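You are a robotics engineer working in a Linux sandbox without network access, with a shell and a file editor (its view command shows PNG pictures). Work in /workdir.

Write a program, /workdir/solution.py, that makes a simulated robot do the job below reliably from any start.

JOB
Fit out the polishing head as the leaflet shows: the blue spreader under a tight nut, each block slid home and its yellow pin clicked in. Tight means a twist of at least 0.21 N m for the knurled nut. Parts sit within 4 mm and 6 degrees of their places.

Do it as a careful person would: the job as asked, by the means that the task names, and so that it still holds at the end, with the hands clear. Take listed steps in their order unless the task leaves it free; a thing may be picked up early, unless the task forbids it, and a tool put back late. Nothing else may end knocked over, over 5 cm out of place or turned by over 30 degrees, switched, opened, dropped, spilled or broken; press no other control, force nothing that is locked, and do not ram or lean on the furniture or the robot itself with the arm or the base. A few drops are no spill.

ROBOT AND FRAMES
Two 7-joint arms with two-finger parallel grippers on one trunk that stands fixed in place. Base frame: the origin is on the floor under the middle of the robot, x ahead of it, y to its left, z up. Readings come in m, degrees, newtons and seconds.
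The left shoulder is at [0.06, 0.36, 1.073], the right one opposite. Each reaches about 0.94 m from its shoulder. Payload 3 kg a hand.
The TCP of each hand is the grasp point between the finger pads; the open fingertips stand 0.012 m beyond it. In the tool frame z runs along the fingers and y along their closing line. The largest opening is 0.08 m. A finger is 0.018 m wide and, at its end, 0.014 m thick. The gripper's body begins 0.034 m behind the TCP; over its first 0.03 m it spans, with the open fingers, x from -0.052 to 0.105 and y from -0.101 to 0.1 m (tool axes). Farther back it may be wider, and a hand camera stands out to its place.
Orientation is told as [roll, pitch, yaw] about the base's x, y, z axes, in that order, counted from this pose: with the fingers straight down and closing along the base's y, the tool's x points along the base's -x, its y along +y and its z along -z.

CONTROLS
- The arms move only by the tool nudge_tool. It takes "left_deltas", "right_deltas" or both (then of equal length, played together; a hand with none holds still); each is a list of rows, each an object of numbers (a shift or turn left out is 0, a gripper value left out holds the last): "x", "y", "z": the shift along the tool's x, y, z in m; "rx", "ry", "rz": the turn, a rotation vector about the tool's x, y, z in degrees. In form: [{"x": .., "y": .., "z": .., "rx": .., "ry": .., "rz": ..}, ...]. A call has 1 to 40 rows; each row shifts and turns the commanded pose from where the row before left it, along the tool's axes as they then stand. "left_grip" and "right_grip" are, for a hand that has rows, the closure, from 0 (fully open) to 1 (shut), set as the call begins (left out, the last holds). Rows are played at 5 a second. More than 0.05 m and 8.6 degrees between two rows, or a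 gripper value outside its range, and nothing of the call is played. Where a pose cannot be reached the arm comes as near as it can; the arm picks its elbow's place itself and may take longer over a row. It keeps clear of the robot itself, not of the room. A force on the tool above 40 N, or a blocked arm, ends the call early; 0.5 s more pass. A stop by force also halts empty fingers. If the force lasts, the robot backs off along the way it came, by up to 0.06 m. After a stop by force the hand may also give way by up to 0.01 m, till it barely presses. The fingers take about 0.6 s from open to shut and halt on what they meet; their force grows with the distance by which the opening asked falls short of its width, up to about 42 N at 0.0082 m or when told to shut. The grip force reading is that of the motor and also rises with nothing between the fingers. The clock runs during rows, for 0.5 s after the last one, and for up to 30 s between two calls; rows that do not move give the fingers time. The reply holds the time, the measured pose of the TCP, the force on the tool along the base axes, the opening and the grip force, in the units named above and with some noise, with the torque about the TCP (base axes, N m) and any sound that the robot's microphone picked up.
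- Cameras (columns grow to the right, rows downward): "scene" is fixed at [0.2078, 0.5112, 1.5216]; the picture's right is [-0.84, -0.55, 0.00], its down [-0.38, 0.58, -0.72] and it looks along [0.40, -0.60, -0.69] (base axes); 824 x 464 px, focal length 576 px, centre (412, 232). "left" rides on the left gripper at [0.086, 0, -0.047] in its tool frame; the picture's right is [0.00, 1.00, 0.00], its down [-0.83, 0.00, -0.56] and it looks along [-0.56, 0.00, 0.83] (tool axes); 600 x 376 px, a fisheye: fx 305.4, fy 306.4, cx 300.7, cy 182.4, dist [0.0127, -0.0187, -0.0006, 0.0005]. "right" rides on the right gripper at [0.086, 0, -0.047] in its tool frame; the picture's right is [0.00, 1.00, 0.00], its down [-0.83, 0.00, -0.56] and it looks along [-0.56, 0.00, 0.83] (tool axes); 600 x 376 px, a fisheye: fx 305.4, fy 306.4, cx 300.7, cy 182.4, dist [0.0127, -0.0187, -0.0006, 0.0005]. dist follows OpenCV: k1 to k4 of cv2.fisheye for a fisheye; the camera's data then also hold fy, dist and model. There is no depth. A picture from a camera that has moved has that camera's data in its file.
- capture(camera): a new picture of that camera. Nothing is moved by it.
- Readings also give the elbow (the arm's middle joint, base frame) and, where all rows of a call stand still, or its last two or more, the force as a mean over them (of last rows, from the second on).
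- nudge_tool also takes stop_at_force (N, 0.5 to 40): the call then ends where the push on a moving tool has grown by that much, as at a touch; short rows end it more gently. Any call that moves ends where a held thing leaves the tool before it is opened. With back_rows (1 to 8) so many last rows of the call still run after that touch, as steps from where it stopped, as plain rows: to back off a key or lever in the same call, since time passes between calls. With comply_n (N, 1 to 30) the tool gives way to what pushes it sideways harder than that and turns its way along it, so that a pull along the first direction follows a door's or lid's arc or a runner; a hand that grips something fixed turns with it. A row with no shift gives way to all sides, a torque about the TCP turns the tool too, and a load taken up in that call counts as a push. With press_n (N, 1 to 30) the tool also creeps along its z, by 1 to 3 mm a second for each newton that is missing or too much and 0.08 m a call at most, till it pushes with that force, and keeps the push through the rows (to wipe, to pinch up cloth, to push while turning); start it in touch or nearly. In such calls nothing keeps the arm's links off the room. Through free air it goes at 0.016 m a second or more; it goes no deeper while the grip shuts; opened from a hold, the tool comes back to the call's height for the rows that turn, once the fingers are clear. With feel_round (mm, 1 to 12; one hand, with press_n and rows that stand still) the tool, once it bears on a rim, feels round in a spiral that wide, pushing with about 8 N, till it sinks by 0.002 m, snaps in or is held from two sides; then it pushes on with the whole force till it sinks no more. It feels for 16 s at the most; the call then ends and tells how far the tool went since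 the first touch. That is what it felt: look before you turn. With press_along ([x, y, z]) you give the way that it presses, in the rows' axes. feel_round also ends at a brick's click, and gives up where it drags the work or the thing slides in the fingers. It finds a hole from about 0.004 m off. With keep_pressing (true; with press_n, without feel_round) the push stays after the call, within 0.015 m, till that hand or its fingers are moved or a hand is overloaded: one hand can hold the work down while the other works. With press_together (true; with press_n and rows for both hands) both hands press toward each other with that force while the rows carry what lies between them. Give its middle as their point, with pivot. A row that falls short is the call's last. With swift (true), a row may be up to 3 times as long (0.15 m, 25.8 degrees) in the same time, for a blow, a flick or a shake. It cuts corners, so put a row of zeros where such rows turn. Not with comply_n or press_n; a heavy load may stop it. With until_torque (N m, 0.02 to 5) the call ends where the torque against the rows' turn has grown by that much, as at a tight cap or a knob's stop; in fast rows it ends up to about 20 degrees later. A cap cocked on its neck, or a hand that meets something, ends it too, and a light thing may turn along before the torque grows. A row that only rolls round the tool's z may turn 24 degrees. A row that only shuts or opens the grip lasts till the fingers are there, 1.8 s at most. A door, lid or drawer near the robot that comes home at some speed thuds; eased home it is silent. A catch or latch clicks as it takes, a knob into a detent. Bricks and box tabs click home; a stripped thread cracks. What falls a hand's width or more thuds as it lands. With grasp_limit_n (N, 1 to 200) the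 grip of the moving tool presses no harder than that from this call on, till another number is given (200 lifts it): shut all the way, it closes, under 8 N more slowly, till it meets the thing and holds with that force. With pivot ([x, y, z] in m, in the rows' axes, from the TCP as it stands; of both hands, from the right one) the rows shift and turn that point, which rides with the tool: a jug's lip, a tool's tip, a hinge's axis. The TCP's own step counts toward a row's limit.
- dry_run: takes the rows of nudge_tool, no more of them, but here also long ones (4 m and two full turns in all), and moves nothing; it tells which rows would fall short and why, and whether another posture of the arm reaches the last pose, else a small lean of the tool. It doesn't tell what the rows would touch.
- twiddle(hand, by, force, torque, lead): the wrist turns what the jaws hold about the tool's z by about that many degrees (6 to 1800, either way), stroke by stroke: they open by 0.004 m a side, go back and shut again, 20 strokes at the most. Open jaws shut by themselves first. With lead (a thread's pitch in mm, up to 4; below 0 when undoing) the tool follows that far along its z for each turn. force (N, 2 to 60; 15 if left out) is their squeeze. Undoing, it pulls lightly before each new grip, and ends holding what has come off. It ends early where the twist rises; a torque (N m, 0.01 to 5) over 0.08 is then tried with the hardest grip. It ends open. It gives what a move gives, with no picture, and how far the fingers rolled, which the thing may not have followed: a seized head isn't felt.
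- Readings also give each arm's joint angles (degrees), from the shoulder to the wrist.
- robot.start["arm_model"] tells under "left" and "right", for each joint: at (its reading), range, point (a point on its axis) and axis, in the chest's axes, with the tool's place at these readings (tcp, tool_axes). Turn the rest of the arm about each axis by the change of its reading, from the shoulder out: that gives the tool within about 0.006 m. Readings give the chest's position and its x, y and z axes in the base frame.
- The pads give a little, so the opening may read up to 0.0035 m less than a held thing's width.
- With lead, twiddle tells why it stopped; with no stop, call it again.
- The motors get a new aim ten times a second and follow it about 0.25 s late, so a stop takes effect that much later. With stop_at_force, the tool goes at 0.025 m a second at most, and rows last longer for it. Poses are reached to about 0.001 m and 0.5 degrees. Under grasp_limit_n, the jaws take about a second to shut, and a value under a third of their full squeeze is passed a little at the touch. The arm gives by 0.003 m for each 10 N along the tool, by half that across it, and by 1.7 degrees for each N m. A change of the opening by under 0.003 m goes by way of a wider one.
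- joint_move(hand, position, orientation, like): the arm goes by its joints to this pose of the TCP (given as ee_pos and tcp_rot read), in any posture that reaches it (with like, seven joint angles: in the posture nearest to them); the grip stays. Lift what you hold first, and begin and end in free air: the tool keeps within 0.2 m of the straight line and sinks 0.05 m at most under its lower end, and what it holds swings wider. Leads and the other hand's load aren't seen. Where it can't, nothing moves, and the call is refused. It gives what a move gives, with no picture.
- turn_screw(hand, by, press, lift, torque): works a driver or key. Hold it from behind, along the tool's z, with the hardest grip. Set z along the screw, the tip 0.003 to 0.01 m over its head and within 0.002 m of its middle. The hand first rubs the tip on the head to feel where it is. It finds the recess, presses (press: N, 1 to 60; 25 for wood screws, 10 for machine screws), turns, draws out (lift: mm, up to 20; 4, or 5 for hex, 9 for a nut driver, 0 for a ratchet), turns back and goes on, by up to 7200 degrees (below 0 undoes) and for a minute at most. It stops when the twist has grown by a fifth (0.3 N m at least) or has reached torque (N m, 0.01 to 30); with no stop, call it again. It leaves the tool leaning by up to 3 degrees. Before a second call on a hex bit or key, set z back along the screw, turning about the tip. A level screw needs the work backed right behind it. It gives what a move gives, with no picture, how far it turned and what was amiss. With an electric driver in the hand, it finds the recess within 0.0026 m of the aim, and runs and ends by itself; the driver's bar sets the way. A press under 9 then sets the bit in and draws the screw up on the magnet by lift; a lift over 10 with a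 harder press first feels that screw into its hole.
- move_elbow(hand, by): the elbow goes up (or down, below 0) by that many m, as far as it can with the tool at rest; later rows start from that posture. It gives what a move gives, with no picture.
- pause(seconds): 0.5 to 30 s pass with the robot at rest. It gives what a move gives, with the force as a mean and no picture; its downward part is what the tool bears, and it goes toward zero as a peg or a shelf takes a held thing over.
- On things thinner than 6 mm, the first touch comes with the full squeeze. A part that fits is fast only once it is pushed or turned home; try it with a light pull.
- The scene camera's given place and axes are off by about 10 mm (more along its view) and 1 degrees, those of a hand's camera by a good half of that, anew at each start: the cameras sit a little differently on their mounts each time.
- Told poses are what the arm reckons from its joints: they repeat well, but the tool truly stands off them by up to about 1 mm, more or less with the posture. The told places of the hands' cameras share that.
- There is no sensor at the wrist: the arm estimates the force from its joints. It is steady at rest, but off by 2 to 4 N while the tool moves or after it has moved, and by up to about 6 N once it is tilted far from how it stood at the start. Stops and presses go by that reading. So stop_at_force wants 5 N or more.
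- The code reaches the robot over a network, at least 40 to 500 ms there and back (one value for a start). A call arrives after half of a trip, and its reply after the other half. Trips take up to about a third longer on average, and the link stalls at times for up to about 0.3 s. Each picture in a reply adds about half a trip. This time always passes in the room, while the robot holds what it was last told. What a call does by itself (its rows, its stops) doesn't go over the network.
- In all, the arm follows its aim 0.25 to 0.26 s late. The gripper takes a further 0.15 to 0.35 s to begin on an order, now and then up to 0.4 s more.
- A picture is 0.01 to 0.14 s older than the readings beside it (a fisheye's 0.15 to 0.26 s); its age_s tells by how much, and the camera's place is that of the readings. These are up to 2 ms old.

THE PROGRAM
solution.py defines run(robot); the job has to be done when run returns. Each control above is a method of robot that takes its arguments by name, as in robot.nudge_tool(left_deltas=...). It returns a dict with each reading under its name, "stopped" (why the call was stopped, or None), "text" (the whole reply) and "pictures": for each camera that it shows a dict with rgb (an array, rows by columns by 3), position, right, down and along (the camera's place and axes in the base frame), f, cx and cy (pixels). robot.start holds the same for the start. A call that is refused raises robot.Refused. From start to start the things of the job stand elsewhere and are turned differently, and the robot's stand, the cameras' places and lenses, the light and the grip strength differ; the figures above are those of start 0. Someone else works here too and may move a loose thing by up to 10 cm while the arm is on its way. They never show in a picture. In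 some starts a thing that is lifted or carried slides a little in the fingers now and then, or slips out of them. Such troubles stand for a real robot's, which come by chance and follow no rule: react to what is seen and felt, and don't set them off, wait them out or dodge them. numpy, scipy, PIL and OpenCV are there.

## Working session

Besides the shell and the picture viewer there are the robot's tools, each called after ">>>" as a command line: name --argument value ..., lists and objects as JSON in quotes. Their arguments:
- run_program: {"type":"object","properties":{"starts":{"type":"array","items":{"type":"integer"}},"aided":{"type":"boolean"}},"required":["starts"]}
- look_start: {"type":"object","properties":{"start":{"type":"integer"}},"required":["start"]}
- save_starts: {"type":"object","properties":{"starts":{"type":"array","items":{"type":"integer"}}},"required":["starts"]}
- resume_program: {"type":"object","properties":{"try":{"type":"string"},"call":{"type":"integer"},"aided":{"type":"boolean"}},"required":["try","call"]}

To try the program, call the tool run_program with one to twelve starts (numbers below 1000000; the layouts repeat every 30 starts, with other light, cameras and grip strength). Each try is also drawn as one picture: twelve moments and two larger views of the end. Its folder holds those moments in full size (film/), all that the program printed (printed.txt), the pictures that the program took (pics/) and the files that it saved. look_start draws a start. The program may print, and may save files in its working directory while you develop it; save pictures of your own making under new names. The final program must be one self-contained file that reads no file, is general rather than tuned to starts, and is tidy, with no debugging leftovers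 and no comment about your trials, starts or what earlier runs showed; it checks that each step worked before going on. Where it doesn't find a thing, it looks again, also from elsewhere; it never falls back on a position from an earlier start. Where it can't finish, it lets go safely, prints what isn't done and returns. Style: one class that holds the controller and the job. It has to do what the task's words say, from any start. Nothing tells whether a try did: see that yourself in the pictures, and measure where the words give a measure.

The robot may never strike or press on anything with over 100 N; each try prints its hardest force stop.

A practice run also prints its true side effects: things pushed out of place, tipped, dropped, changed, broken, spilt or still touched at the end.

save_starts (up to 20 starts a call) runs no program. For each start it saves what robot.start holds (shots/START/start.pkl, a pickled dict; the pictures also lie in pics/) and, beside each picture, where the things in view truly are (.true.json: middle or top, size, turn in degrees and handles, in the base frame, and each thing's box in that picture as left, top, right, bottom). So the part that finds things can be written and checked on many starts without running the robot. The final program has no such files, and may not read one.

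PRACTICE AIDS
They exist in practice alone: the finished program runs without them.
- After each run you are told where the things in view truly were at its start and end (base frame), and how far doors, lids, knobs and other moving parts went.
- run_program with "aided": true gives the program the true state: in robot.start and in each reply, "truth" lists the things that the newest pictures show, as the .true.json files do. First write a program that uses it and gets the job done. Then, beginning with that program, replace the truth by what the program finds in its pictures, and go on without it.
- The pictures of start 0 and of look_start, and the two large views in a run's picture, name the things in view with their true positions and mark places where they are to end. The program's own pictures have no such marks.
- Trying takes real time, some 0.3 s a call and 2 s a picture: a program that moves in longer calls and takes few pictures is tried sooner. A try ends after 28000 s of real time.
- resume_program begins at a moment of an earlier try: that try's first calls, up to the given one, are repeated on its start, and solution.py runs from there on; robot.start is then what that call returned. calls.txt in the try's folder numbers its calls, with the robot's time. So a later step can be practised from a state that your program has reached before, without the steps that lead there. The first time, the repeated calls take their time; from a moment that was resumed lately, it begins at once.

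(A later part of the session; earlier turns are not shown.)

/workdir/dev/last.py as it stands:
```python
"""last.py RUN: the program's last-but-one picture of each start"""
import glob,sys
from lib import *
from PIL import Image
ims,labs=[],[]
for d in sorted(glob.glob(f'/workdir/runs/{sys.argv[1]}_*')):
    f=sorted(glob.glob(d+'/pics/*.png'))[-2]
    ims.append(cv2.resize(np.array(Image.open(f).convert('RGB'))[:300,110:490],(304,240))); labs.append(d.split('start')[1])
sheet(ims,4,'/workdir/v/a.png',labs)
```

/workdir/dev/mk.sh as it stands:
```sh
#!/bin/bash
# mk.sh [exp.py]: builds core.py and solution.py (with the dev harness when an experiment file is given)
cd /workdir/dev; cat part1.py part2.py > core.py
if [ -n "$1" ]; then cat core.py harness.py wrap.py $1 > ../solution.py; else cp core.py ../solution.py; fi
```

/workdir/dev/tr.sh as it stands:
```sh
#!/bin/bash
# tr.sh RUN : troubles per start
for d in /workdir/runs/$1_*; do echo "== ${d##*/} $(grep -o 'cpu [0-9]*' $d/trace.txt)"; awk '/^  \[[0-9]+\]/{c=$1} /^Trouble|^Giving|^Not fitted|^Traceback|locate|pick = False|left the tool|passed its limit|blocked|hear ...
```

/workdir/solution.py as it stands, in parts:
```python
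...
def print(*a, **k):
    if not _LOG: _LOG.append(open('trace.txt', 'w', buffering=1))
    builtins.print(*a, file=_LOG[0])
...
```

```bash
cd /workdir/dev; ./tr.sh 030 | cut -c1-110; echo "pins without click: $(python3 t46.py 030 | grep -vc CLICK)"; python3 last.py 030; for d in ../runs/030*; do tail -2 $d/trace.txt | head -1; done | sort | uniq -c; python3 t69.py 030 "{321:(142,-58),322:(148,-143),323:(144,-59),324:(-84,60),325:(52,-153),326:(166,-31),328:(145,-50),329:(-81,-70),331:(168,-63),333:(109,-102),343:(169,164),345:(37,-135)}"
```

```text
== 030_start321 cpu 14
== 030_start322 cpu 12
== 030_start323 cpu 14
== 030_start324 cpu 15
== 030_start325 cpu 14
== 030_start326 cpu 17
== 030_start328 cpu 20
    [80]     locate <block@[0.4849 0.2574 0.7197] y81.4 t0 s0.97>
    [269] STOP:stopped in row 8 (right hand): the held thing left the tool; the commanded pose is now the meas
    [269] Trouble: the right arm was stopped: stopped in row 8 (right hand): the held thing left the tool; the
    [285]     locate <block@[0.6379 0.1836 0.7197] y78.5 t0 s0.97>
== 030_start329 cpu 15
    [40] < pick = False
== 030_start331 cpu 16
    [111] < pick = False
== 030_start333 cpu 13
== 030_start343 cpu 15
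    [217] < pick = False
== 030_start345 cpu 15
    [63] < pick = False
pins without click: 0
     12 The polishing head is fitted out.
321 W-:464 W-:223 T-:163 W-:-77 T7:-93 +:-104 T7:-120 +:-133 T7:-150 +:-162
322 W-:97 W8:-39 T6:-52 +:-64 T7:-80 +:-91 T8:-108 +:-120
323 W-:461 W-:221 T9:202 +:190 T9:171 +:159 T9:139 +:128
324 W-:111 W11:-63 T8:-80 +:-91 T9:-112 +:-123 T2:-124 +:-135
325 W-:104 W7:-6 T2:-7 +:-18 T9:-39 +:-51 T3:-54 +:-66
326 W-:87 W8:-26 T2:-28 +:-39 T7:-56 +:-67 T2:-68 +:-79
328 W-:467 W-:226 T5:216 +:204 T6:193 +:182 T6:167 +:155
329 W-:96 W6:-2 T3:-4 +:-16 T3:-19 +:-30 T3:-34 +:-45
331 W-:107 W8:-8 T2:-9 +:-21 T3:-24 +:-36 T2:-36 +:-48
333 W-:472 W-:232 T9:210 +:198 T2:197 +:186 T10:162 +:151
343 W-:90 W8:-43 T5:-51 +:-62 T5:-71 +:-82 T6:-94 +:-105
345 W-:119 W7:8 T3:6 +:-5 T2:-6 +:-18 T2:-18 +:-30
```

View /workdir/v/a.png

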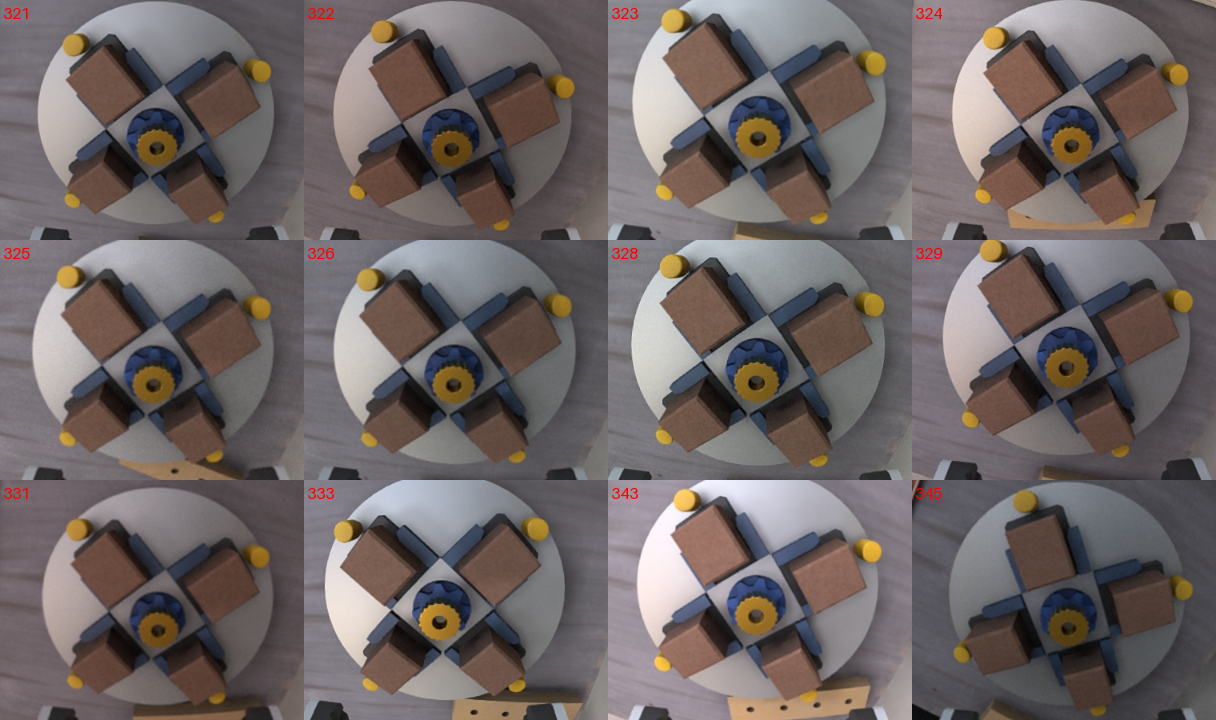

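```bash
cd /workdir/dev; ./mk.sh; cp ../solution.py final_031.py; cd ..; python3 - <<'EOF'
import ast,re
s=open('solution.py').read(); t=ast.parse(s)
print('lines',s.count('\n'),'longest',max(map(len,s.split('\n'))))
names=[n.name for n in ast.walk(t) if isinstance(n,(ast.FunctionDef,ast.ClassDef))]+[n.id for n in ast.walk(t) if isinstance(n,ast.Name) and isinstance(n.ctx,ast.Store) and n.id.isupper()]
print('unused',[n for n in set(names) if len(re.findall(r'\b'+n+r'\b',s))<2])
print('classes',[n.name for n in t.body if isinstance(n,ast.ClassDef)])
EOF
grep -n -E '\bopen\(|pickle|json|truth|print\(|sleep|^import|^from' solution.py; grep -n '#' solution.py | cut -c1-130
```

```text
lines 1631 longest 120
unused ['__init__']
classes ['HeadFitter']
8:from collections import Counter
9:from functools import lru_cache
10:from itertools import product
11:from types import SimpleNamespace as Record
13:import cv2
14:import numpy as np
15:from scipy.optimize import least_squares
16:from scipy.spatial.transform import Rotation
1530:            print("Trouble:", trouble)
1627:        print(f"Not fitted: {undone}" if undone else "The polishing head is fitted out.")
23:# The bench and the head. Heights on the head count from the top of its disc.
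37:# ---- geometry
128:# The loose things. hull: the convex shape that shows the colour. solids: columns as (half length,
129:# half width, rounding, top). rest: how high it stands over the bench. period: after how much it
130:# looks the same again. turns: the tool's yaws against the part, with the width between the pads.
131:# holds: where the fingertips' lowest edge may be, as (shift away from the camera, height).
132:# leans: those of the tool that suit it. tilts: how it may lie after a fall, and how unlikely that is.
158:# The convex pieces of a thing that is not drawn well by its hull, and whether they show its colour.
286:# ---- pictures
687:    # ---- moving
748:            # Rows shift the commanded pose, which lies between the last aim and the measured pose.
854:    # ---- seeing
1048:    # ---- planning
1073:        # Heights are known much better than places, so room underneath counts four times.
1217:    # ---- handling
1502:    # ---- the job
```

>>> run_program --starts '[327,330,332,334,335,336,337,338,339,340,341,342]'

```text
start 327: the program ran to its end; ended at 625 s after 372 calls; force stops 0; side effects: none; picture: runs/031_start327/film.png
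truly, at the start (base frame, m): water spreader middle [0.584, -0.007, 0.724], turned 173.0 degrees; abrasive block middle [0.668, -0.038, 0.738], turned -76.0 degrees; abrasive block middle [0.643, 0.244, 0.738], turned -33.0 degrees; abrasive block middle [0.605, 0.151, 0.738], turned -2.0 degrees; abrasive block middle [0.726, 0.146, 0.738], turned -30.0 degrees; knurled nut middle [0.767, 0.256, 0.728], turned 81.0 degrees; locking pin middle [0.651, -0.139, 0.747], turned -80.0 degrees; locking pin middle [0.659, -0.178, 0.747], turned -80.0 degrees; locking pin middle [0.666, -0.218, 0.747], turned -80.0 degrees; locking pin middle [0.673, -0.257, 0.747], turned -80.0 degrees; pin rack middle [0.662, -0.198, 0.731], turned -80.0 degrees; laid stone strip middle [0.858, 0.312, 0.728], turned 44.0 degrees; laid stone strip middle [0.868, 0.259, 0.728], turned -46.0 degrees; laid stone strip middle [0.855, 0.207, 0.728], turned 44.0 degrees; laid stone strip middle [0.871, 0.365, 0.728], turned -46.0 degrees; laid stone strip middle [0.881, 0.312, 0.728], turned 44.0 degrees
truly, at the end (base frame, m): water spreader middle [0.795, -0.124, 0.773], turned -180.0 degrees; abrasive block middle [0.835, -0.084, 0.782], turned 45.0 degrees; abrasive block middle [0.754, -0.165, 0.782], turned 45.0 degrees; abrasive block middle [0.836, -0.165, 0.782], turned -45.0 degrees; abrasive block middle [0.754, -0.084, 0.782], turned 135.0 degrees; knurled nut middle [0.795, -0.125, 0.786], turned -134.0 degrees; locking pin middle [0.729, -0.191, 0.769], turned -58.0 degrees; locking pin middle [0.728, -0.058, 0.769], turned -176.0 degrees; locking pin middle [0.862, -0.191, 0.769], turned 4.0 degrees; locking pin middle [0.861, -0.059, 0.77], turned 94.0 degrees
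The polishing head is fitted out.

start 330: the program ran to its end; ended at 644 s after 343 calls; force stops 0; side effects: none; picture: runs/031_start330/film.png
truly, at the start (base frame, m): water spreader middle [0.583, 0.011, 0.724], turned 8.0 degrees; abrasive block middle [0.647, -0.314, 0.738], turned -108.0 degrees; abrasive block middle [0.602, -0.1, 0.738], turned 158.0 degrees; abrasive block middle [0.644, 0.259, 0.738], turned -104.0 degrees; abrasive block middle [0.68, 0.07, 0.738], turned -49.0 degrees; knurled nut middle [0.611, 0.17, 0.728], turned -10.0 degrees; locking pin middle [0.555, -0.185, 0.747], turned -98.0 degrees; locking pin middle [0.55, -0.225, 0.747], turned -98.0 degrees; locking pin middle [0.544, -0.264, 0.747], turned -98.0 degrees; locking pin middle [0.538, -0.304, 0.747], turned -98.0 degrees; pin rack middle [0.547, -0.245, 0.731], turned -98.0 degrees; laid stone strip middle [0.803, 0.052, 0.728], turned 44.0 degrees; laid stone strip middle [0.805, 0.157, 0.728], turned 44.0 degrees; laid stone strip middle [0.816, 0.104, 0.728], turned -46.0 degrees; laid stone strip middle [0.827, 0.051, 0.728], turned 44.0 degrees; laid stone strip middle [0.829, 0.156, 0.728], turned 44.0 degrees
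truly, at the end (base frame, m): water spreader middle [0.745, -0.174, 0.773], turned 0.0 degrees; abrasive block middle [0.785, -0.216, 0.782], turned -45.0 degrees; abrasive block middle [0.785, -0.134, 0.782], turned 45.0 degrees; abrasive block middle [0.704, -0.216, 0.782], turned 45.0 degrees; abrasive block middle [0.704, -0.135, 0.782], turned -45.0 degrees; knurled nut middle [0.745, -0.175, 0.786], turned 140.0 degrees; locking pin middle [0.811, -0.109, 0.769], turned 93.0 degrees; locking pin middle [0.811, -0.241, 0.769], turned 3.0 degrees; locking pin middle [0.678, -0.109, 0.769], turned -177.0 degrees; locking pin middle [0.679, -0.242, 0.769], turned -63.0 degrees; pin rack middle [0.547, -0.245, 0.731], turned -98.0 degrees
The polishing head is fitted out.

start 332: the program ran to its end; ended at 617 s after 349 calls; force stops 0; side effects: none; picture: runs/031_start332/film.png
truly, at the start (base frame, m): water spreader middle [0.689, 0.108, 0.724], turned -23.0 degrees; abrasive block middle [0.558, 0.091, 0.738], turned 29.0 degrees; abrasive block middle [0.653, 0.353, 0.738], turned -89.0 degrees; abrasive block middle [0.552, 0.332, 0.738], turned 13.0 degrees; abrasive block middle [0.573, 0.219, 0.738], turned -20.0 degrees; knurled nut middle [0.502, 0.169, 0.728], turned -152.0 degrees; locking pin middle [0.494, -0.035, 0.747], turned -64.0 degrees; locking pin middle [0.511, -0.071, 0.747], turned -64.0 degrees; locking pin middle [0.529, -0.107, 0.747], turned -64.0 degrees; locking pin middle [0.546, -0.143, 0.747], turned -64.0 degrees; pin rack middle [0.52, -0.089, 0.731], turned -64.0 degrees; laid stone strip middle [0.755, 0.307, 0.728], turned 44.0 degrees; laid stone strip middle [0.768, 0.359, 0.728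], turned -46.0 degrees; laid stone strip middle [0.758, 0.412, 0.728], turned 44.0 degrees; laid stone strip middle [0.766, 0.254, 0.728], turned -46.0 degrees; laid stone strip middle [0.779, 0.307, 0.728], turned 44.0 degrees
truly, at the end (base frame, m): water spreader middle [0.696, -0.026, 0.773], turned 44.0 degrees; abrasive block middle [0.735, -0.066, 0.782], turned 135.0 degrees; abrasive block middle [0.655, -0.066, 0.782], turned 45.0 degrees; abrasive block middle [0.654, 0.015, 0.782], turned -45.0 degrees; abrasive block middle [0.736, 0.015, 0.782], turned -135.0 degrees; knurled nut middle [0.695, -0.025, 0.786], turned -80.0 degrees; locking pin middle [0.762, 0.042, 0.769], turned -150.0 degrees; locking pin middle [0.629, 0.041, 0.769], turned -171.0 degrees; locking pin middle [0.629, -0.091, 0.769], turned -55.0 degrees; locking pin middle [0.761, -0.091, 0.769], turned 86.0 degrees; pin rack middle [0.52, -0.089, 0.731], turned -64.0 degrees
The polishing head is fitted out.

start 334: the program ran to its end; ended at 785 s after 426 calls; force stops 0; side effects: none; picture: runs/031_start334/film.png
truly, at the start (base frame, m): water spreader middle [0.692, 0.045, 0.724], turned -161.0 degrees; abrasive block middle [0.593, -0.098, 0.738], turned -101.0 degrees; abrasive block middle [0.602, 0.052, 0.738], turned 31.0 degrees; abrasive block middle [0.631, 0.198, 0.738], turned 4.0 degrees; abrasive block middle [0.731, 0.336, 0.738], turned 124.0 degrees; knurled nut middle [0.732, 0.176, 0.728], turned 115.0 degrees; locking pin middle [0.681, -0.08, 0.747], turned -75.0 degrees; locking pin middle [0.692, -0.118, 0.747], turned -75.0 degrees; locking pin middle [0.702, -0.157, 0.747], turned -75.0 degrees; locking pin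 middle [0.713, -0.195, 0.747], turned -75.0 degrees; pin rack middle [0.697, -0.138, 0.731], turned -75.0 degrees; laid stone strip middle [0.855, 0.257, 0.728], turned 44.0 degrees; laid stone strip middle [0.853, 0.152, 0.728], turned 44.0 degrees; laid stone strip middle [0.866, 0.204, 0.728], turned -46.0 degrees; laid stone strip middle [0.868, 0.309, 0.728], turned -46.0 degrees; laid stone strip middle [0.879, 0.256, 0.728], turned 44.0 degrees
truly, at the end (base frame, m): water spreader middle [0.796, -0.075, 0.773], turned 77.0 degrees; abrasive block middle [0.836, -0.116, 0.782], turned 137.0 degrees; abrasive block middle [0.755, -0.034, 0.782], turned -45.0 degrees; abrasive block middle [0.835, -0.034, 0.782], turned 45.0 degrees; abrasive block middle [0.754, -0.115, 0.782], turned -135.0 degrees; knurled nut middle [0.795, -0.075, 0.786], turned -80.0 degrees; locking pin middle [0.728, -0.009, 0.769], turned -110.0 degrees; locking pin middle [0.729, -0.142, 0.769], turned -59.0 degrees; locking pin middle [0.861, -0.142, 0.769], turned -131.0 degrees; locking pin middle [0.861, -0.009, 0.769], turned -172.0 degrees
Trouble: the right arm was stopped: stopped in row 40 (right hand): the held thing left the tool; the commanded pose is now the measured one
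Trouble: the left arm was stopped: stopped in row 28 (left hand): the held thing left the tool; the commanded pose is now the measured one
The polishing head is fitted out.

start 335: the program ran to its end; ended at 612 s after 355 calls; force stops 0; side effects: none; picture: runs/031_start335/film.png
truly, at the start (base frame, m): water spreader middle [0.599, 0.239, 0.724], turned 79.0 degrees; abrasive block middle [0.637, 0.01, 0.738], turned 154.0 degrees; abrasive block middle [0.678, 0.172, 0.738], turned 18.0 degrees; abrasive block middle [0.665, 0.087, 0.738], turned 179.0 degrees; abrasive block middle [0.727, 0.271, 0.738], turned -113.0 degrees; knurled nut middle [0.587, 0.089, 0.728], turned 99.0 degrees; locking pin middle [0.604, -0.088, 0.747], turned -77.0 degrees; locking pin middle [0.613, -0.127, 0.747], turned -77.0 degrees; locking pin middle [0.623, -0.166, 0.747], turned -77.0 degrees; locking pin middle [0.632, -0.205, 0.747], turned -77.0 degrees; pin rack middle [0.618, -0.147, 0.731], turned -77.0 degrees
truly, at the end (base frame, m): water spreader middle [0.795, -0.076, 0.773], turned 0.0 degrees; abrasive block middle [0.835, -0.034, 0.782], turned 45.0 degrees; abrasive block middle [0.755, -0.034, 0.782], turned 135.0 degrees; abrasive block middle [0.835, -0.116, 0.782], turned 135.0 degrees; abrasive block middle [0.754, -0.115, 0.782], turned 45.0 degrees; knurled nut middle [0.795, -0.075, 0.786], turned -102.0 degrees; locking pin middle [0.861, -0.009, 0.769], turned 89.0 degrees; locking pin middle [0.728, -0.009, 0.769], turned -175.0 degrees; locking pin middle [0.728, -0.142, 0.769], turned -57.0 degrees; locking pin middle [0.862, -0.142, 0.77], turned 15.0 degrees; pin rack middle [0.618, -0.146, 0.731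], turned -77.0 degrees
The polishing head is fitted out.

start 336: the program ran to its end; ended at 645 s after 354 calls; force stops 0; side effects: none; picture: runs/031_start336/film.png
truly, at the start (base frame, m): water spreader middle [0.617, -0.03, 0.724], turned -4.0 degrees; abrasive block middle [0.562, 0.208, 0.738], turned 162.0 degrees; abrasive block middle [0.516, -0.113, 0.738], turned 170.0 degrees; abrasive block middle [0.521, 0.038, 0.738], turned 36.0 degrees; abrasive block middle [0.62, 0.081, 0.738], turned -124.0 degrees; knurled nut middle [0.613, -0.302, 0.728], turned 122.0 degrees; locking pin middle [0.522, -0.208, 0.747], turned -88.0 degrees; locking pin middle [0.523, -0.248, 0.747], turned -88.0 degrees; locking pin middle [0.524, -0.288, 0.747], turned -88.0 degrees; locking pin middle [0.526, -0.328, 0.747], turned -88.0 degrees; pin rack middle [0.524, -0.268, 0.731], turned -88.0 degrees
truly, at the end (base frame, m): water spreader middle [0.694, -0.175, 0.773], turned -45.0 degrees; abrasive block middle [0.654, -0.134, 0.782], turned 135.0 degrees; abrasive block middle [0.735, -0.216, 0.782], turned -45.0 degrees; abrasive block middle [0.654, -0.215, 0.782], turned 45.0 degrees; abrasive block middle [0.735, -0.134, 0.782], turned 45.0 degrees; knurled nut middle [0.695, -0.175, 0.786], turned -65.0 degrees; locking pin middle [0.762, -0.109, 0.769], turned 94.0 degrees; locking pin middle [0.761, -0.241, 0.769], turned 4.0 degrees; locking pin middle [0.629, -0.109, 0.769], turned -176.0 degrees; locking pin middle [0.629, -0.241, 0.769], turned -32.0 degrees; pin rack middle [0.524, -0.268, 0.731], turned -88.0 degrees
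The polishing head is fitted out.

start 337: the program ran to its end; ended at 689 s after 363 calls; force stops 0; side effects: none; picture: runs/031_start337/film.png
truly, at the start (base frame, m): water spreader middle [0.681, 0.012, 0.724], turned -89.0 degrees; abrasive block middle [0.58, 0.124, 0.738], turned -73.0 degrees; abrasive block middle [0.651, -0.077, 0.738], turned -66.0 degrees; abrasive block middle [0.605, 0.019, 0.738], turned 161.0 degrees; abrasive block middle [0.701, 0.099, 0.738], turned 110.0 degrees; knurled nut middle [0.796, -0.095, 0.728], turned 100.0 degrees; locking pin middle [0.577, -0.237, 0.747], turned -71.0 degrees; locking pin middle [0.59, -0.275, 0.747], turned -71.0 degrees; locking pin middle [0.603, -0.313, 0.747], turned -71.0 degrees; locking pin middle [0.615, -0.35, 0.747], turned -71.0 degrees; pin rack middle [0.596, -0.294, 0.731], turned -71.0 degrees; laid stone strip middle [0.808, 0.212, 0.728], turned 44.0 degrees; laid stone strip middle [0.818, 0.159, 0.728], turned -46.0 degrees; laid stone strip middle [0.821, 0.265, 0.728], turned -46.0 degrees; laid stone strip middle [0.831, 0.212, 0.728], turned 44.0 degrees; laid stone strip middle [0.805, 0.107, 0.728], turned 44.0 degrees
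truly, at the end (base frame, m): water spreader middle [0.745, -0.224, 0.773], turned -90.0 degrees; abrasive block middle [0.786, -0.265, 0.782], turned -45.0 degrees; abrasive block middle [0.705, -0.184, 0.782], turned 135.0 degrees; abrasive block middle [0.785, -0.184, 0.782], turned 45.0 degrees; abrasive block middle [0.704, -0.265, 0.782], turned -135.0 degrees; knurled nut middle [0.745, -0.225, 0.786], turned -3.0 degrees; locking pin middle [0.679, -0.291, 0.769], turned -29.0 degrees; locking pin middle [0.679, -0.159, 0.769], turned -92.0 degrees; locking pin middle [0.811, -0.291, 0.769], turned 88.0 degrees; locking pin middle [0.812, -0.158, 0.769], turned -178.0 degrees; pin rack middle [0.596, -0.293, 0.731], turned -71.0 degrees
The polishing head is fitted out.

start 338: the program ran to its end; ended at 729 s after 352 calls; force stops 0; side effects: none; picture: runs/031_start338/film.png
truly, at the start (base frame, m): water spreader middle [0.641, 0.005, 0.724], turned 36.0 degrees; abrasive block middle [0.546, -0.041, 0.738], turned 60.0 degrees; abrasive block middle [0.591, 0.134, 0.738], turned 32.0 degrees; abrasive block middle [0.503, 0.059, 0.738], turned 84.0 degrees; abrasive block middle [0.517, 0.24, 0.738], turned 36.0 degrees; knurled nut middle [0.676, 0.087, 0.728], turned 178.0 degrees; locking pin middle [0.532, -0.15, 0.747], turned -80.0 degrees; locking pin middle [0.539, -0.19, 0.747], turned -80.0 degrees; locking pin middle [0.545, -0.229, 0.747], turned -80.0 degrees; locking pin middle [0.552, -0.269, 0.747], turned -80.0 degrees; pin rack middle [0.542, -0.209, 0.731], turned -80.0 degrees; laid stone strip middle [0.753, 0.102, 0.728], turned 44.0 degrees; laid stone strip middle [0.755, 0.207, 0.728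], turned 44.0 degrees; laid stone strip middle [0.766, 0.154, 0.728], turned -46.0 degrees; laid stone strip middle [0.777, 0.101, 0.728], turned 44.0 degrees; laid stone strip middle [0.779, 0.206, 0.728], turned 44.0 degrees
truly, at the end (base frame, m): water spreader middle [0.695, -0.126, 0.773], turned 1.0 degrees; abrasive block middle [0.654, -0.084, 0.782], turned -45.0 degrees; abrasive block middle [0.736, -0.085, 0.782], turned -135.0 degrees; abrasive block middle [0.655, -0.166, 0.782], turned 45.0 degrees; abrasive block middle [0.735, -0.166, 0.782], turned 135.0 degrees; knurled nut middle [0.695, -0.125, 0.786], turned -3.0 degrees; locking pin middle [0.762, -0.059, 0.769], turned 95.0 degrees; locking pin middle [0.762, -0.192, 0.769], turned 4.0 degrees; locking pin middle [0.629, -0.059, 0.769], turned -176.0 degrees; locking pin middle [0.629, -0.191, 0.769], turned -71.0 degrees; pin rack middle [0.542, -0.209, 0.731], turned -80.0 degrees
The polishing head is fitted out.

start 339: the program ran to its end; ended at 840 s after 476 calls; force stops 0; side effects: none; picture: runs/031_start339/film.png
truly, at the start (base frame, m): water spreader middle [0.595, 0.062, 0.724], turned 102.0 degrees; abrasive block middle [0.628, 0.168, 0.738], turned 114.0 degrees; abrasive block middle [0.646, -0.05, 0.738], turned 24.0 degrees; abrasive block middle [0.692, 0.259, 0.738], turned -128.0 degrees; abrasive block middle [0.683, 0.061, 0.738], turned -11.0 degrees; knurled nut middle [0.829, 0.001, 0.728], turned -152.0 degrees; locking pin middle [0.662, -0.143, 0.747], turned -83.0 degrees; locking pin middle [0.667, -0.183, 0.747], turned -83.0 degrees; locking pin middle [0.672, -0.223, 0.747], turned -83.0 degrees; locking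 pin middle [0.676, -0.263, 0.747], turned -83.0 degrees; laid stone strip middle [0.855, 0.207, 0.728], turned 44.0 degrees; laid stone strip middle [0.866, 0.154, 0.728], turned -46.0 degrees; laid stone strip middle [0.868, 0.259, 0.728], turned -46.0 degrees; laid stone strip middle [0.853, 0.102, 0.728], turned 44.0 degrees; laid stone strip middle [0.879, 0.206, 0.728], turned 44.0 degrees; laid stone strip middle [0.858, 0.312, 0.728], turned 44.0 degrees
truly, at the end (base frame, m): water spreader middle [0.795, -0.125, 0.773], turned 90.0 degrees; abrasive block middle [0.835, -0.084, 0.782], turned 45.0 degrees; abrasive block middle [0.836, -0.165, 0.782], turned 135.0 degrees; abrasive block middle [0.754, -0.166, 0.782], turned -135.0 degrees; abrasive block middle [0.755, -0.084, 0.782], turned -45.0 degrees; knurled nut middle [0.795, -0.125, 0.786], turned -161.0 degrees; locking pin middle [0.729, -0.191, 0.769], turned -59.0 degrees; locking pin middle [0.728, -0.059, 0.769], turned -179.0 degrees; locking pin middle [0.861, -0.192, 0.769], turned 12.0 degrees; locking pin middle [0.861, -0.059, 0.77], turned 91.0 degrees
Trouble: the left arm was stopped: stopped in row 36 (left hand): the held thing left the tool; the commanded pose is now the measured one
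Trouble: the right arm was stopped: stopped in row 7 (right hand): the held thing left the tool; the commanded pose is now the measured one
Trouble: the right arm was stopped: stopped in row 7 (right hand): the held thing left the tool; the commanded pose is now the measured one
The polishing head is fitted out.

start 340: the program ran to its end; ended at 682 s after 379 calls; force stops 0; side effects: none; picture: runs/031_start340/film.png
truly, at the start (base frame, m): water spreader middle [0.596, 0.11, 0.724], turned 56.0 degrees; abrasive block middle [0.46, 0.023, 0.738], turned -52.0 degrees; abrasive block middle [0.446, 0.118, 0.738], turned 40.0 degrees; abrasive block middle [0.536, 0.193, 0.738], turned 99.0 degrees; abrasive block middle [0.611, 0.195, 0.738], turned -68.0 degrees; knurled nut middle [0.52, 0.302, 0.728], turned -63.0 degrees; locking pin middle [0.48, -0.068, 0.747], turned -85.0 degrees; locking pin middle [0.483, -0.107, 0.747], turned -85.0 degrees; locking pin middle [0.486, -0.147, 0.747], turned -85.0 degrees; locking pin middle [0.489, -0.187, 0.747], turned -85.0 degrees; pin rack middle [0.485, -0.127, 0.731], turned -85.0 degrees; laid stone strip middle [0.703, 0.152, 0.728], turned 44.0 degrees; laid stone strip middle [0.705, 0.257, 0.728], turned 44.0 degrees; laid stone strip middle [0.716, 0.204, 0.728], turned -46.0 degrees; laid stone strip middle [0.727, 0.151, 0.728], turned 44.0 degrees; laid stone strip middle [0.729, 0.256, 0.728], turned 44.0 degrees
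truly, at the end (base frame, m): water spreader middle [0.646, -0.075, 0.773], turned 45.0 degrees; abrasive block middle [0.686, -0.035, 0.782], turned -135.0 degrees; abrasive block middle [0.685, -0.116, 0.782], turned 135.0 degrees; abrasive block middle [0.605, -0.034, 0.782], turned -45.0 degrees; abrasive block middle [0.605, -0.116, 0.782], turned 45.0 degrees; knurled nut middle [0.645, -0.075, 0.786], turned -6.0 degrees; locking pin middle [0.711, -0.009, 0.769], turned -173.0 degrees; locking pin middle [0.712, -0.142, 0.769], turned 9.0 degrees; locking pin middle [0.578, -0.008, 0.769], turned -171.0 degrees; locking pin middle [0.579, -0.142, 0.769], turned -57.0 degrees; pin rack middle [0.485, -0.127, 0.731], turned -85.0 degrees
The polishing head is fitted out.

start 341: the program ran to its end; ended at 708 s after 365 calls; force stops 0; side effects: none; picture: runs/031_start341/film.png
truly, at the start (base frame, m): water spreader middle [0.739, 0.176, 0.724], turned 39.0 degrees; abrasive block middle [0.658, -0.053, 0.738], turned 20.0 degrees; abrasive block middle [0.745, -0.016, 0.738], turned 168.0 degrees; abrasive block middle [0.74, 0.083, 0.738], turned 141.0 degrees; abrasive block middle [0.619, 0.125, 0.738], turned 153.0 degrees; knurled nut middle [0.693, -0.288, 0.728], turned -29.0 degrees; locking pin middle [0.583, -0.192, 0.747], turned -82.0 degrees; locking pin middle [0.588, -0.232, 0.747], turned -82.0 degrees; locking pin middle [0.594, -0.271, 0.747], turned -82.0 degrees; locking pin middle [0.599, -0.311, 0.747], turned -82.0 degrees; pin rack middle [0.591, -0.252, 0.731], turned -82.0 degrees
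truly, at the end (base frame, m): water spreader middle [0.795, -0.176, 0.773], turned -3.0 degrees; abrasive block middle [0.836, -0.135, 0.782], turned -135.0 degrees; abrasive block middle [0.754, -0.135, 0.782], turned 135.0 degrees; abrasive block middle [0.754, -0.215, 0.782], turned -135.0 degrees; abrasive block middle [0.835, -0.216, 0.782], turned 135.0 degrees; knurled nut middle [0.795, -0.175, 0.786], turned 152.0 degrees; locking pin middle [0.861, -0.242, 0.769], turned 2.0 degrees; locking pin middle [0.729, -0.109, 0.769], turned -179.0 degrees; locking pin middle [0.729, -0.242, 0.769], turned -47.0 degrees; locking pin middle [0.861, -0.109, 0.769], turned 103.0 degrees; pin rack middle [0.591, -0.252, 0.731], turned -82.0 degrees
The polishing head is fitted out.

start 342: the program ran to its end; ended at 686 s after 379 calls; force stops 0; side effects: none; picture: runs/031_start342/film.png
truly, at the start (base frame, m): water spreader middle [0.578, 0.089, 0.724], turned -19.0 degrees; abrasive block middle [0.701, 0.119, 0.738], turned -65.0 degrees; abrasive block middle [0.59, 0.367, 0.738], turned 66.0 degrees; abrasive block middle [0.615, 0.261, 0.738], turned -9.0 degrees; abrasive block middle [0.673, 0.34, 0.738], turned -60.0 degrees; knurled nut middle [0.697, 0.23, 0.728], turned -47.0 degrees; locking pin middle [0.604, 0.007, 0.747], turned -70.0 degrees; locking pin middle [0.617, -0.031, 0.747], turned -70.0 degrees; locking pin middle [0.631, -0.068, 0.747], turned -70.0 degrees; locking pin middle [0.645, -0.106, 0.747], turned -70.0 degrees; laid stone strip middle [0.805, 0.307, 0.728], turned 44.0 degrees; pin rack middle [0.624, -0.049, 0.731], turned -70.0 degrees; laid stone strip middle [0.818, 0.359, 0.728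], turned -46.0 degrees; laid stone strip middle [0.808, 0.412, 0.728], turned 44.0 degrees; laid stone strip middle [0.816, 0.254, 0.728], turned -46.0 degrees; laid stone strip middle [0.829, 0.307, 0.728], turned 44.0 degrees
truly, at the end (base frame, m): water spreader middle [0.745, -0.025, 0.773], turned 45.0 degrees; abrasive block middle [0.786, -0.066, 0.782], turned 135.0 degrees; abrasive block middle [0.785, 0.016, 0.782], turned -135.0 degrees; abrasive block middle [0.705, 0.016, 0.782], turned -45.0 degrees; abrasive block middle [0.704, -0.065, 0.782], turned 45.0 degrees; knurled nut middle [0.745, -0.025, 0.786], turned 23.0 degrees; locking pin middle [0.811, 0.041, 0.77], turned -172.0 degrees; locking pin middle [0.811, -0.091, 0.769], turned 88.0 degrees; locking pin middle [0.679, -0.091, 0.769], turned -58.0 degrees; locking pin middle [0.678, 0.042, 0.769], turned -179.0 degrees
Trouble: the left arm was stopped: stopped in row 8 (left hand): the held thing left the tool; the commanded pose is now the measured one
The polishing head is fitted out.
```

```bash
cd /workdir; cmp solution.py dev/final_031.py && echo same; python3 -m py_compile solution.py && echo ok; ls runs | grep 031; ls runs/031_start339; cat runs/031_start339/printed.txt | head -40
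```

```text
same
ok
031_start327
031_start330
031_start332
031_start334
031_start335
031_start336
031_start337
031_start338
031_start339
031_start340
031_start341
031_start342
calls.txt
film
film.png
pics
printed.txt
solution.py
Trouble: the left arm was stopped: stopped in row 36 (left hand): the held thing left the tool; the commanded pose is now the measured one
Trouble: the right arm was stopped: stopped in row 7 (right hand): the held thing left the tool; the commanded pose is now the measured one
Trouble: the right arm was stopped: stopped in row 7 (right hand): the held thing left the tool; the commanded pose is now the measured one
The polishing head is fitted out.
```

View /workdir/runs/031_start339/film.png

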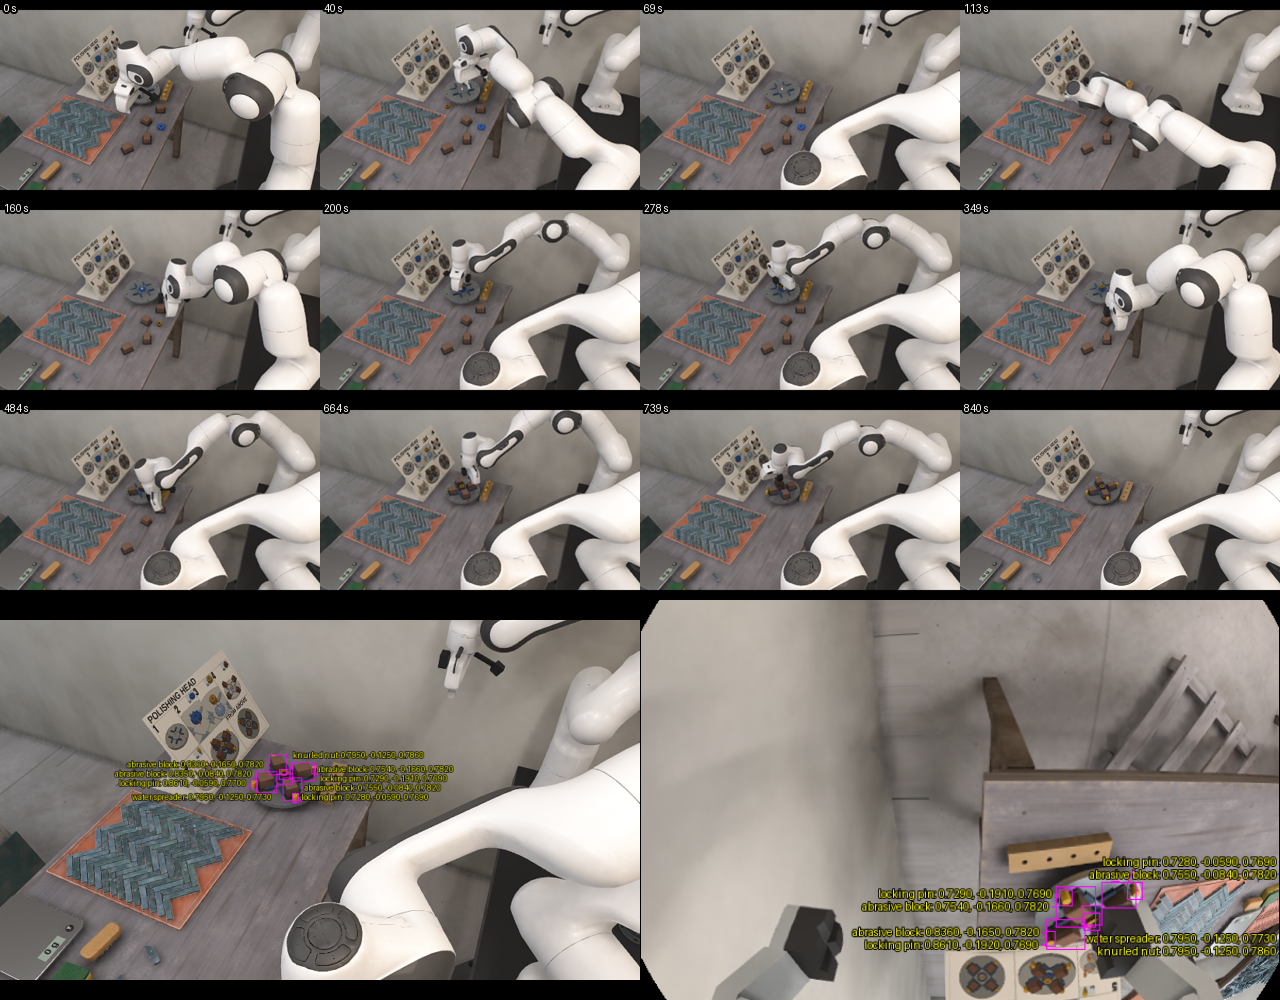

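View /workdir/runs/031_start334/film.png

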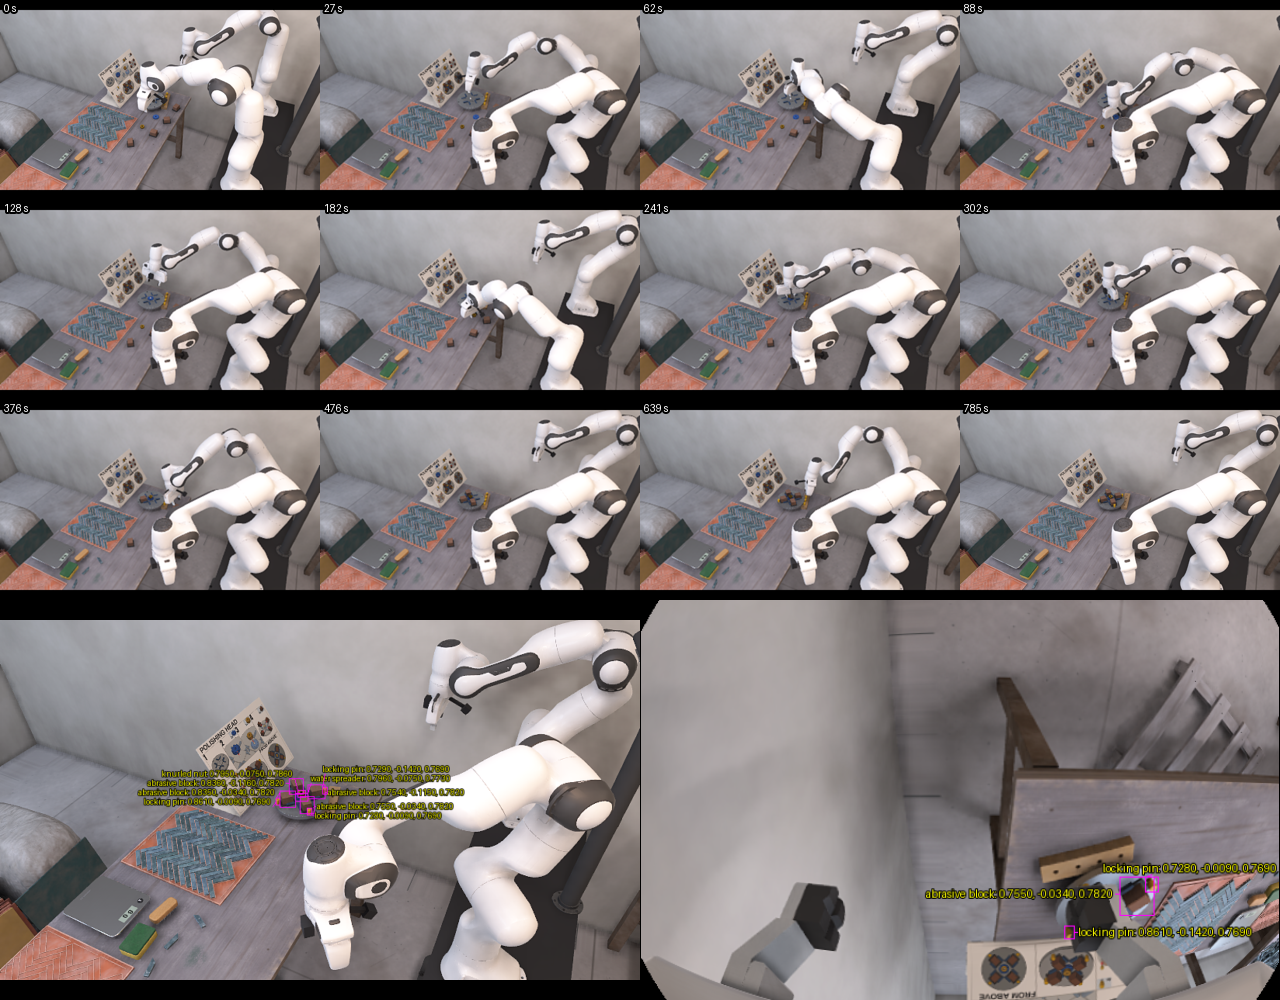

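```bash
cd /workdir; for d in runs/031_*; do echo "== $d"; cat $d/printed.txt; cmp $d/solution.py solution.py; done
```

```text
== runs/031_start327
The polishing head is fitted out.
== runs/031_start330
The polishing head is fitted out.
== runs/031_start332
The polishing head is fitted out.
== runs/031_start334
Trouble: the right arm was stopped: stopped in row 40 (right hand): the held thing left the tool; the commanded pose is now the measured one
Trouble: the left arm was stopped: stopped in row 28 (left hand): the held thing left the tool; the commanded pose is now the measured one
The polishing head is fitted out.
== runs/031_start335
The polishing head is fitted out.
== runs/031_start336
The polishing head is fitted out.
== runs/031_start337
The polishing head is fitted out.
== runs/031_start338
The polishing head is fitted out.
== runs/031_start339
Trouble: the left arm was stopped: stopped in row 36 (left hand): the held thing left the tool; the commanded pose is now the measured one
Trouble: the right arm was stopped: stopped in row 7 (right hand): the held thing left the tool; the commanded pose is now the measured one
Trouble: the right arm was stopped: stopped in row 7 (right hand): the held thing left the tool; the commanded pose is now the measured one
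The polishing head is fitted out.
== runs/031_start340
The polishing head is fitted out.
== runs/031_start341
The polishing head is fitted out.
== runs/031_start342
Trouble: the left arm was stopped: stopped in row 8 (left hand): the held thing left the tool; the commanded pose is now the measured one
The polishing head is fitted out.
```

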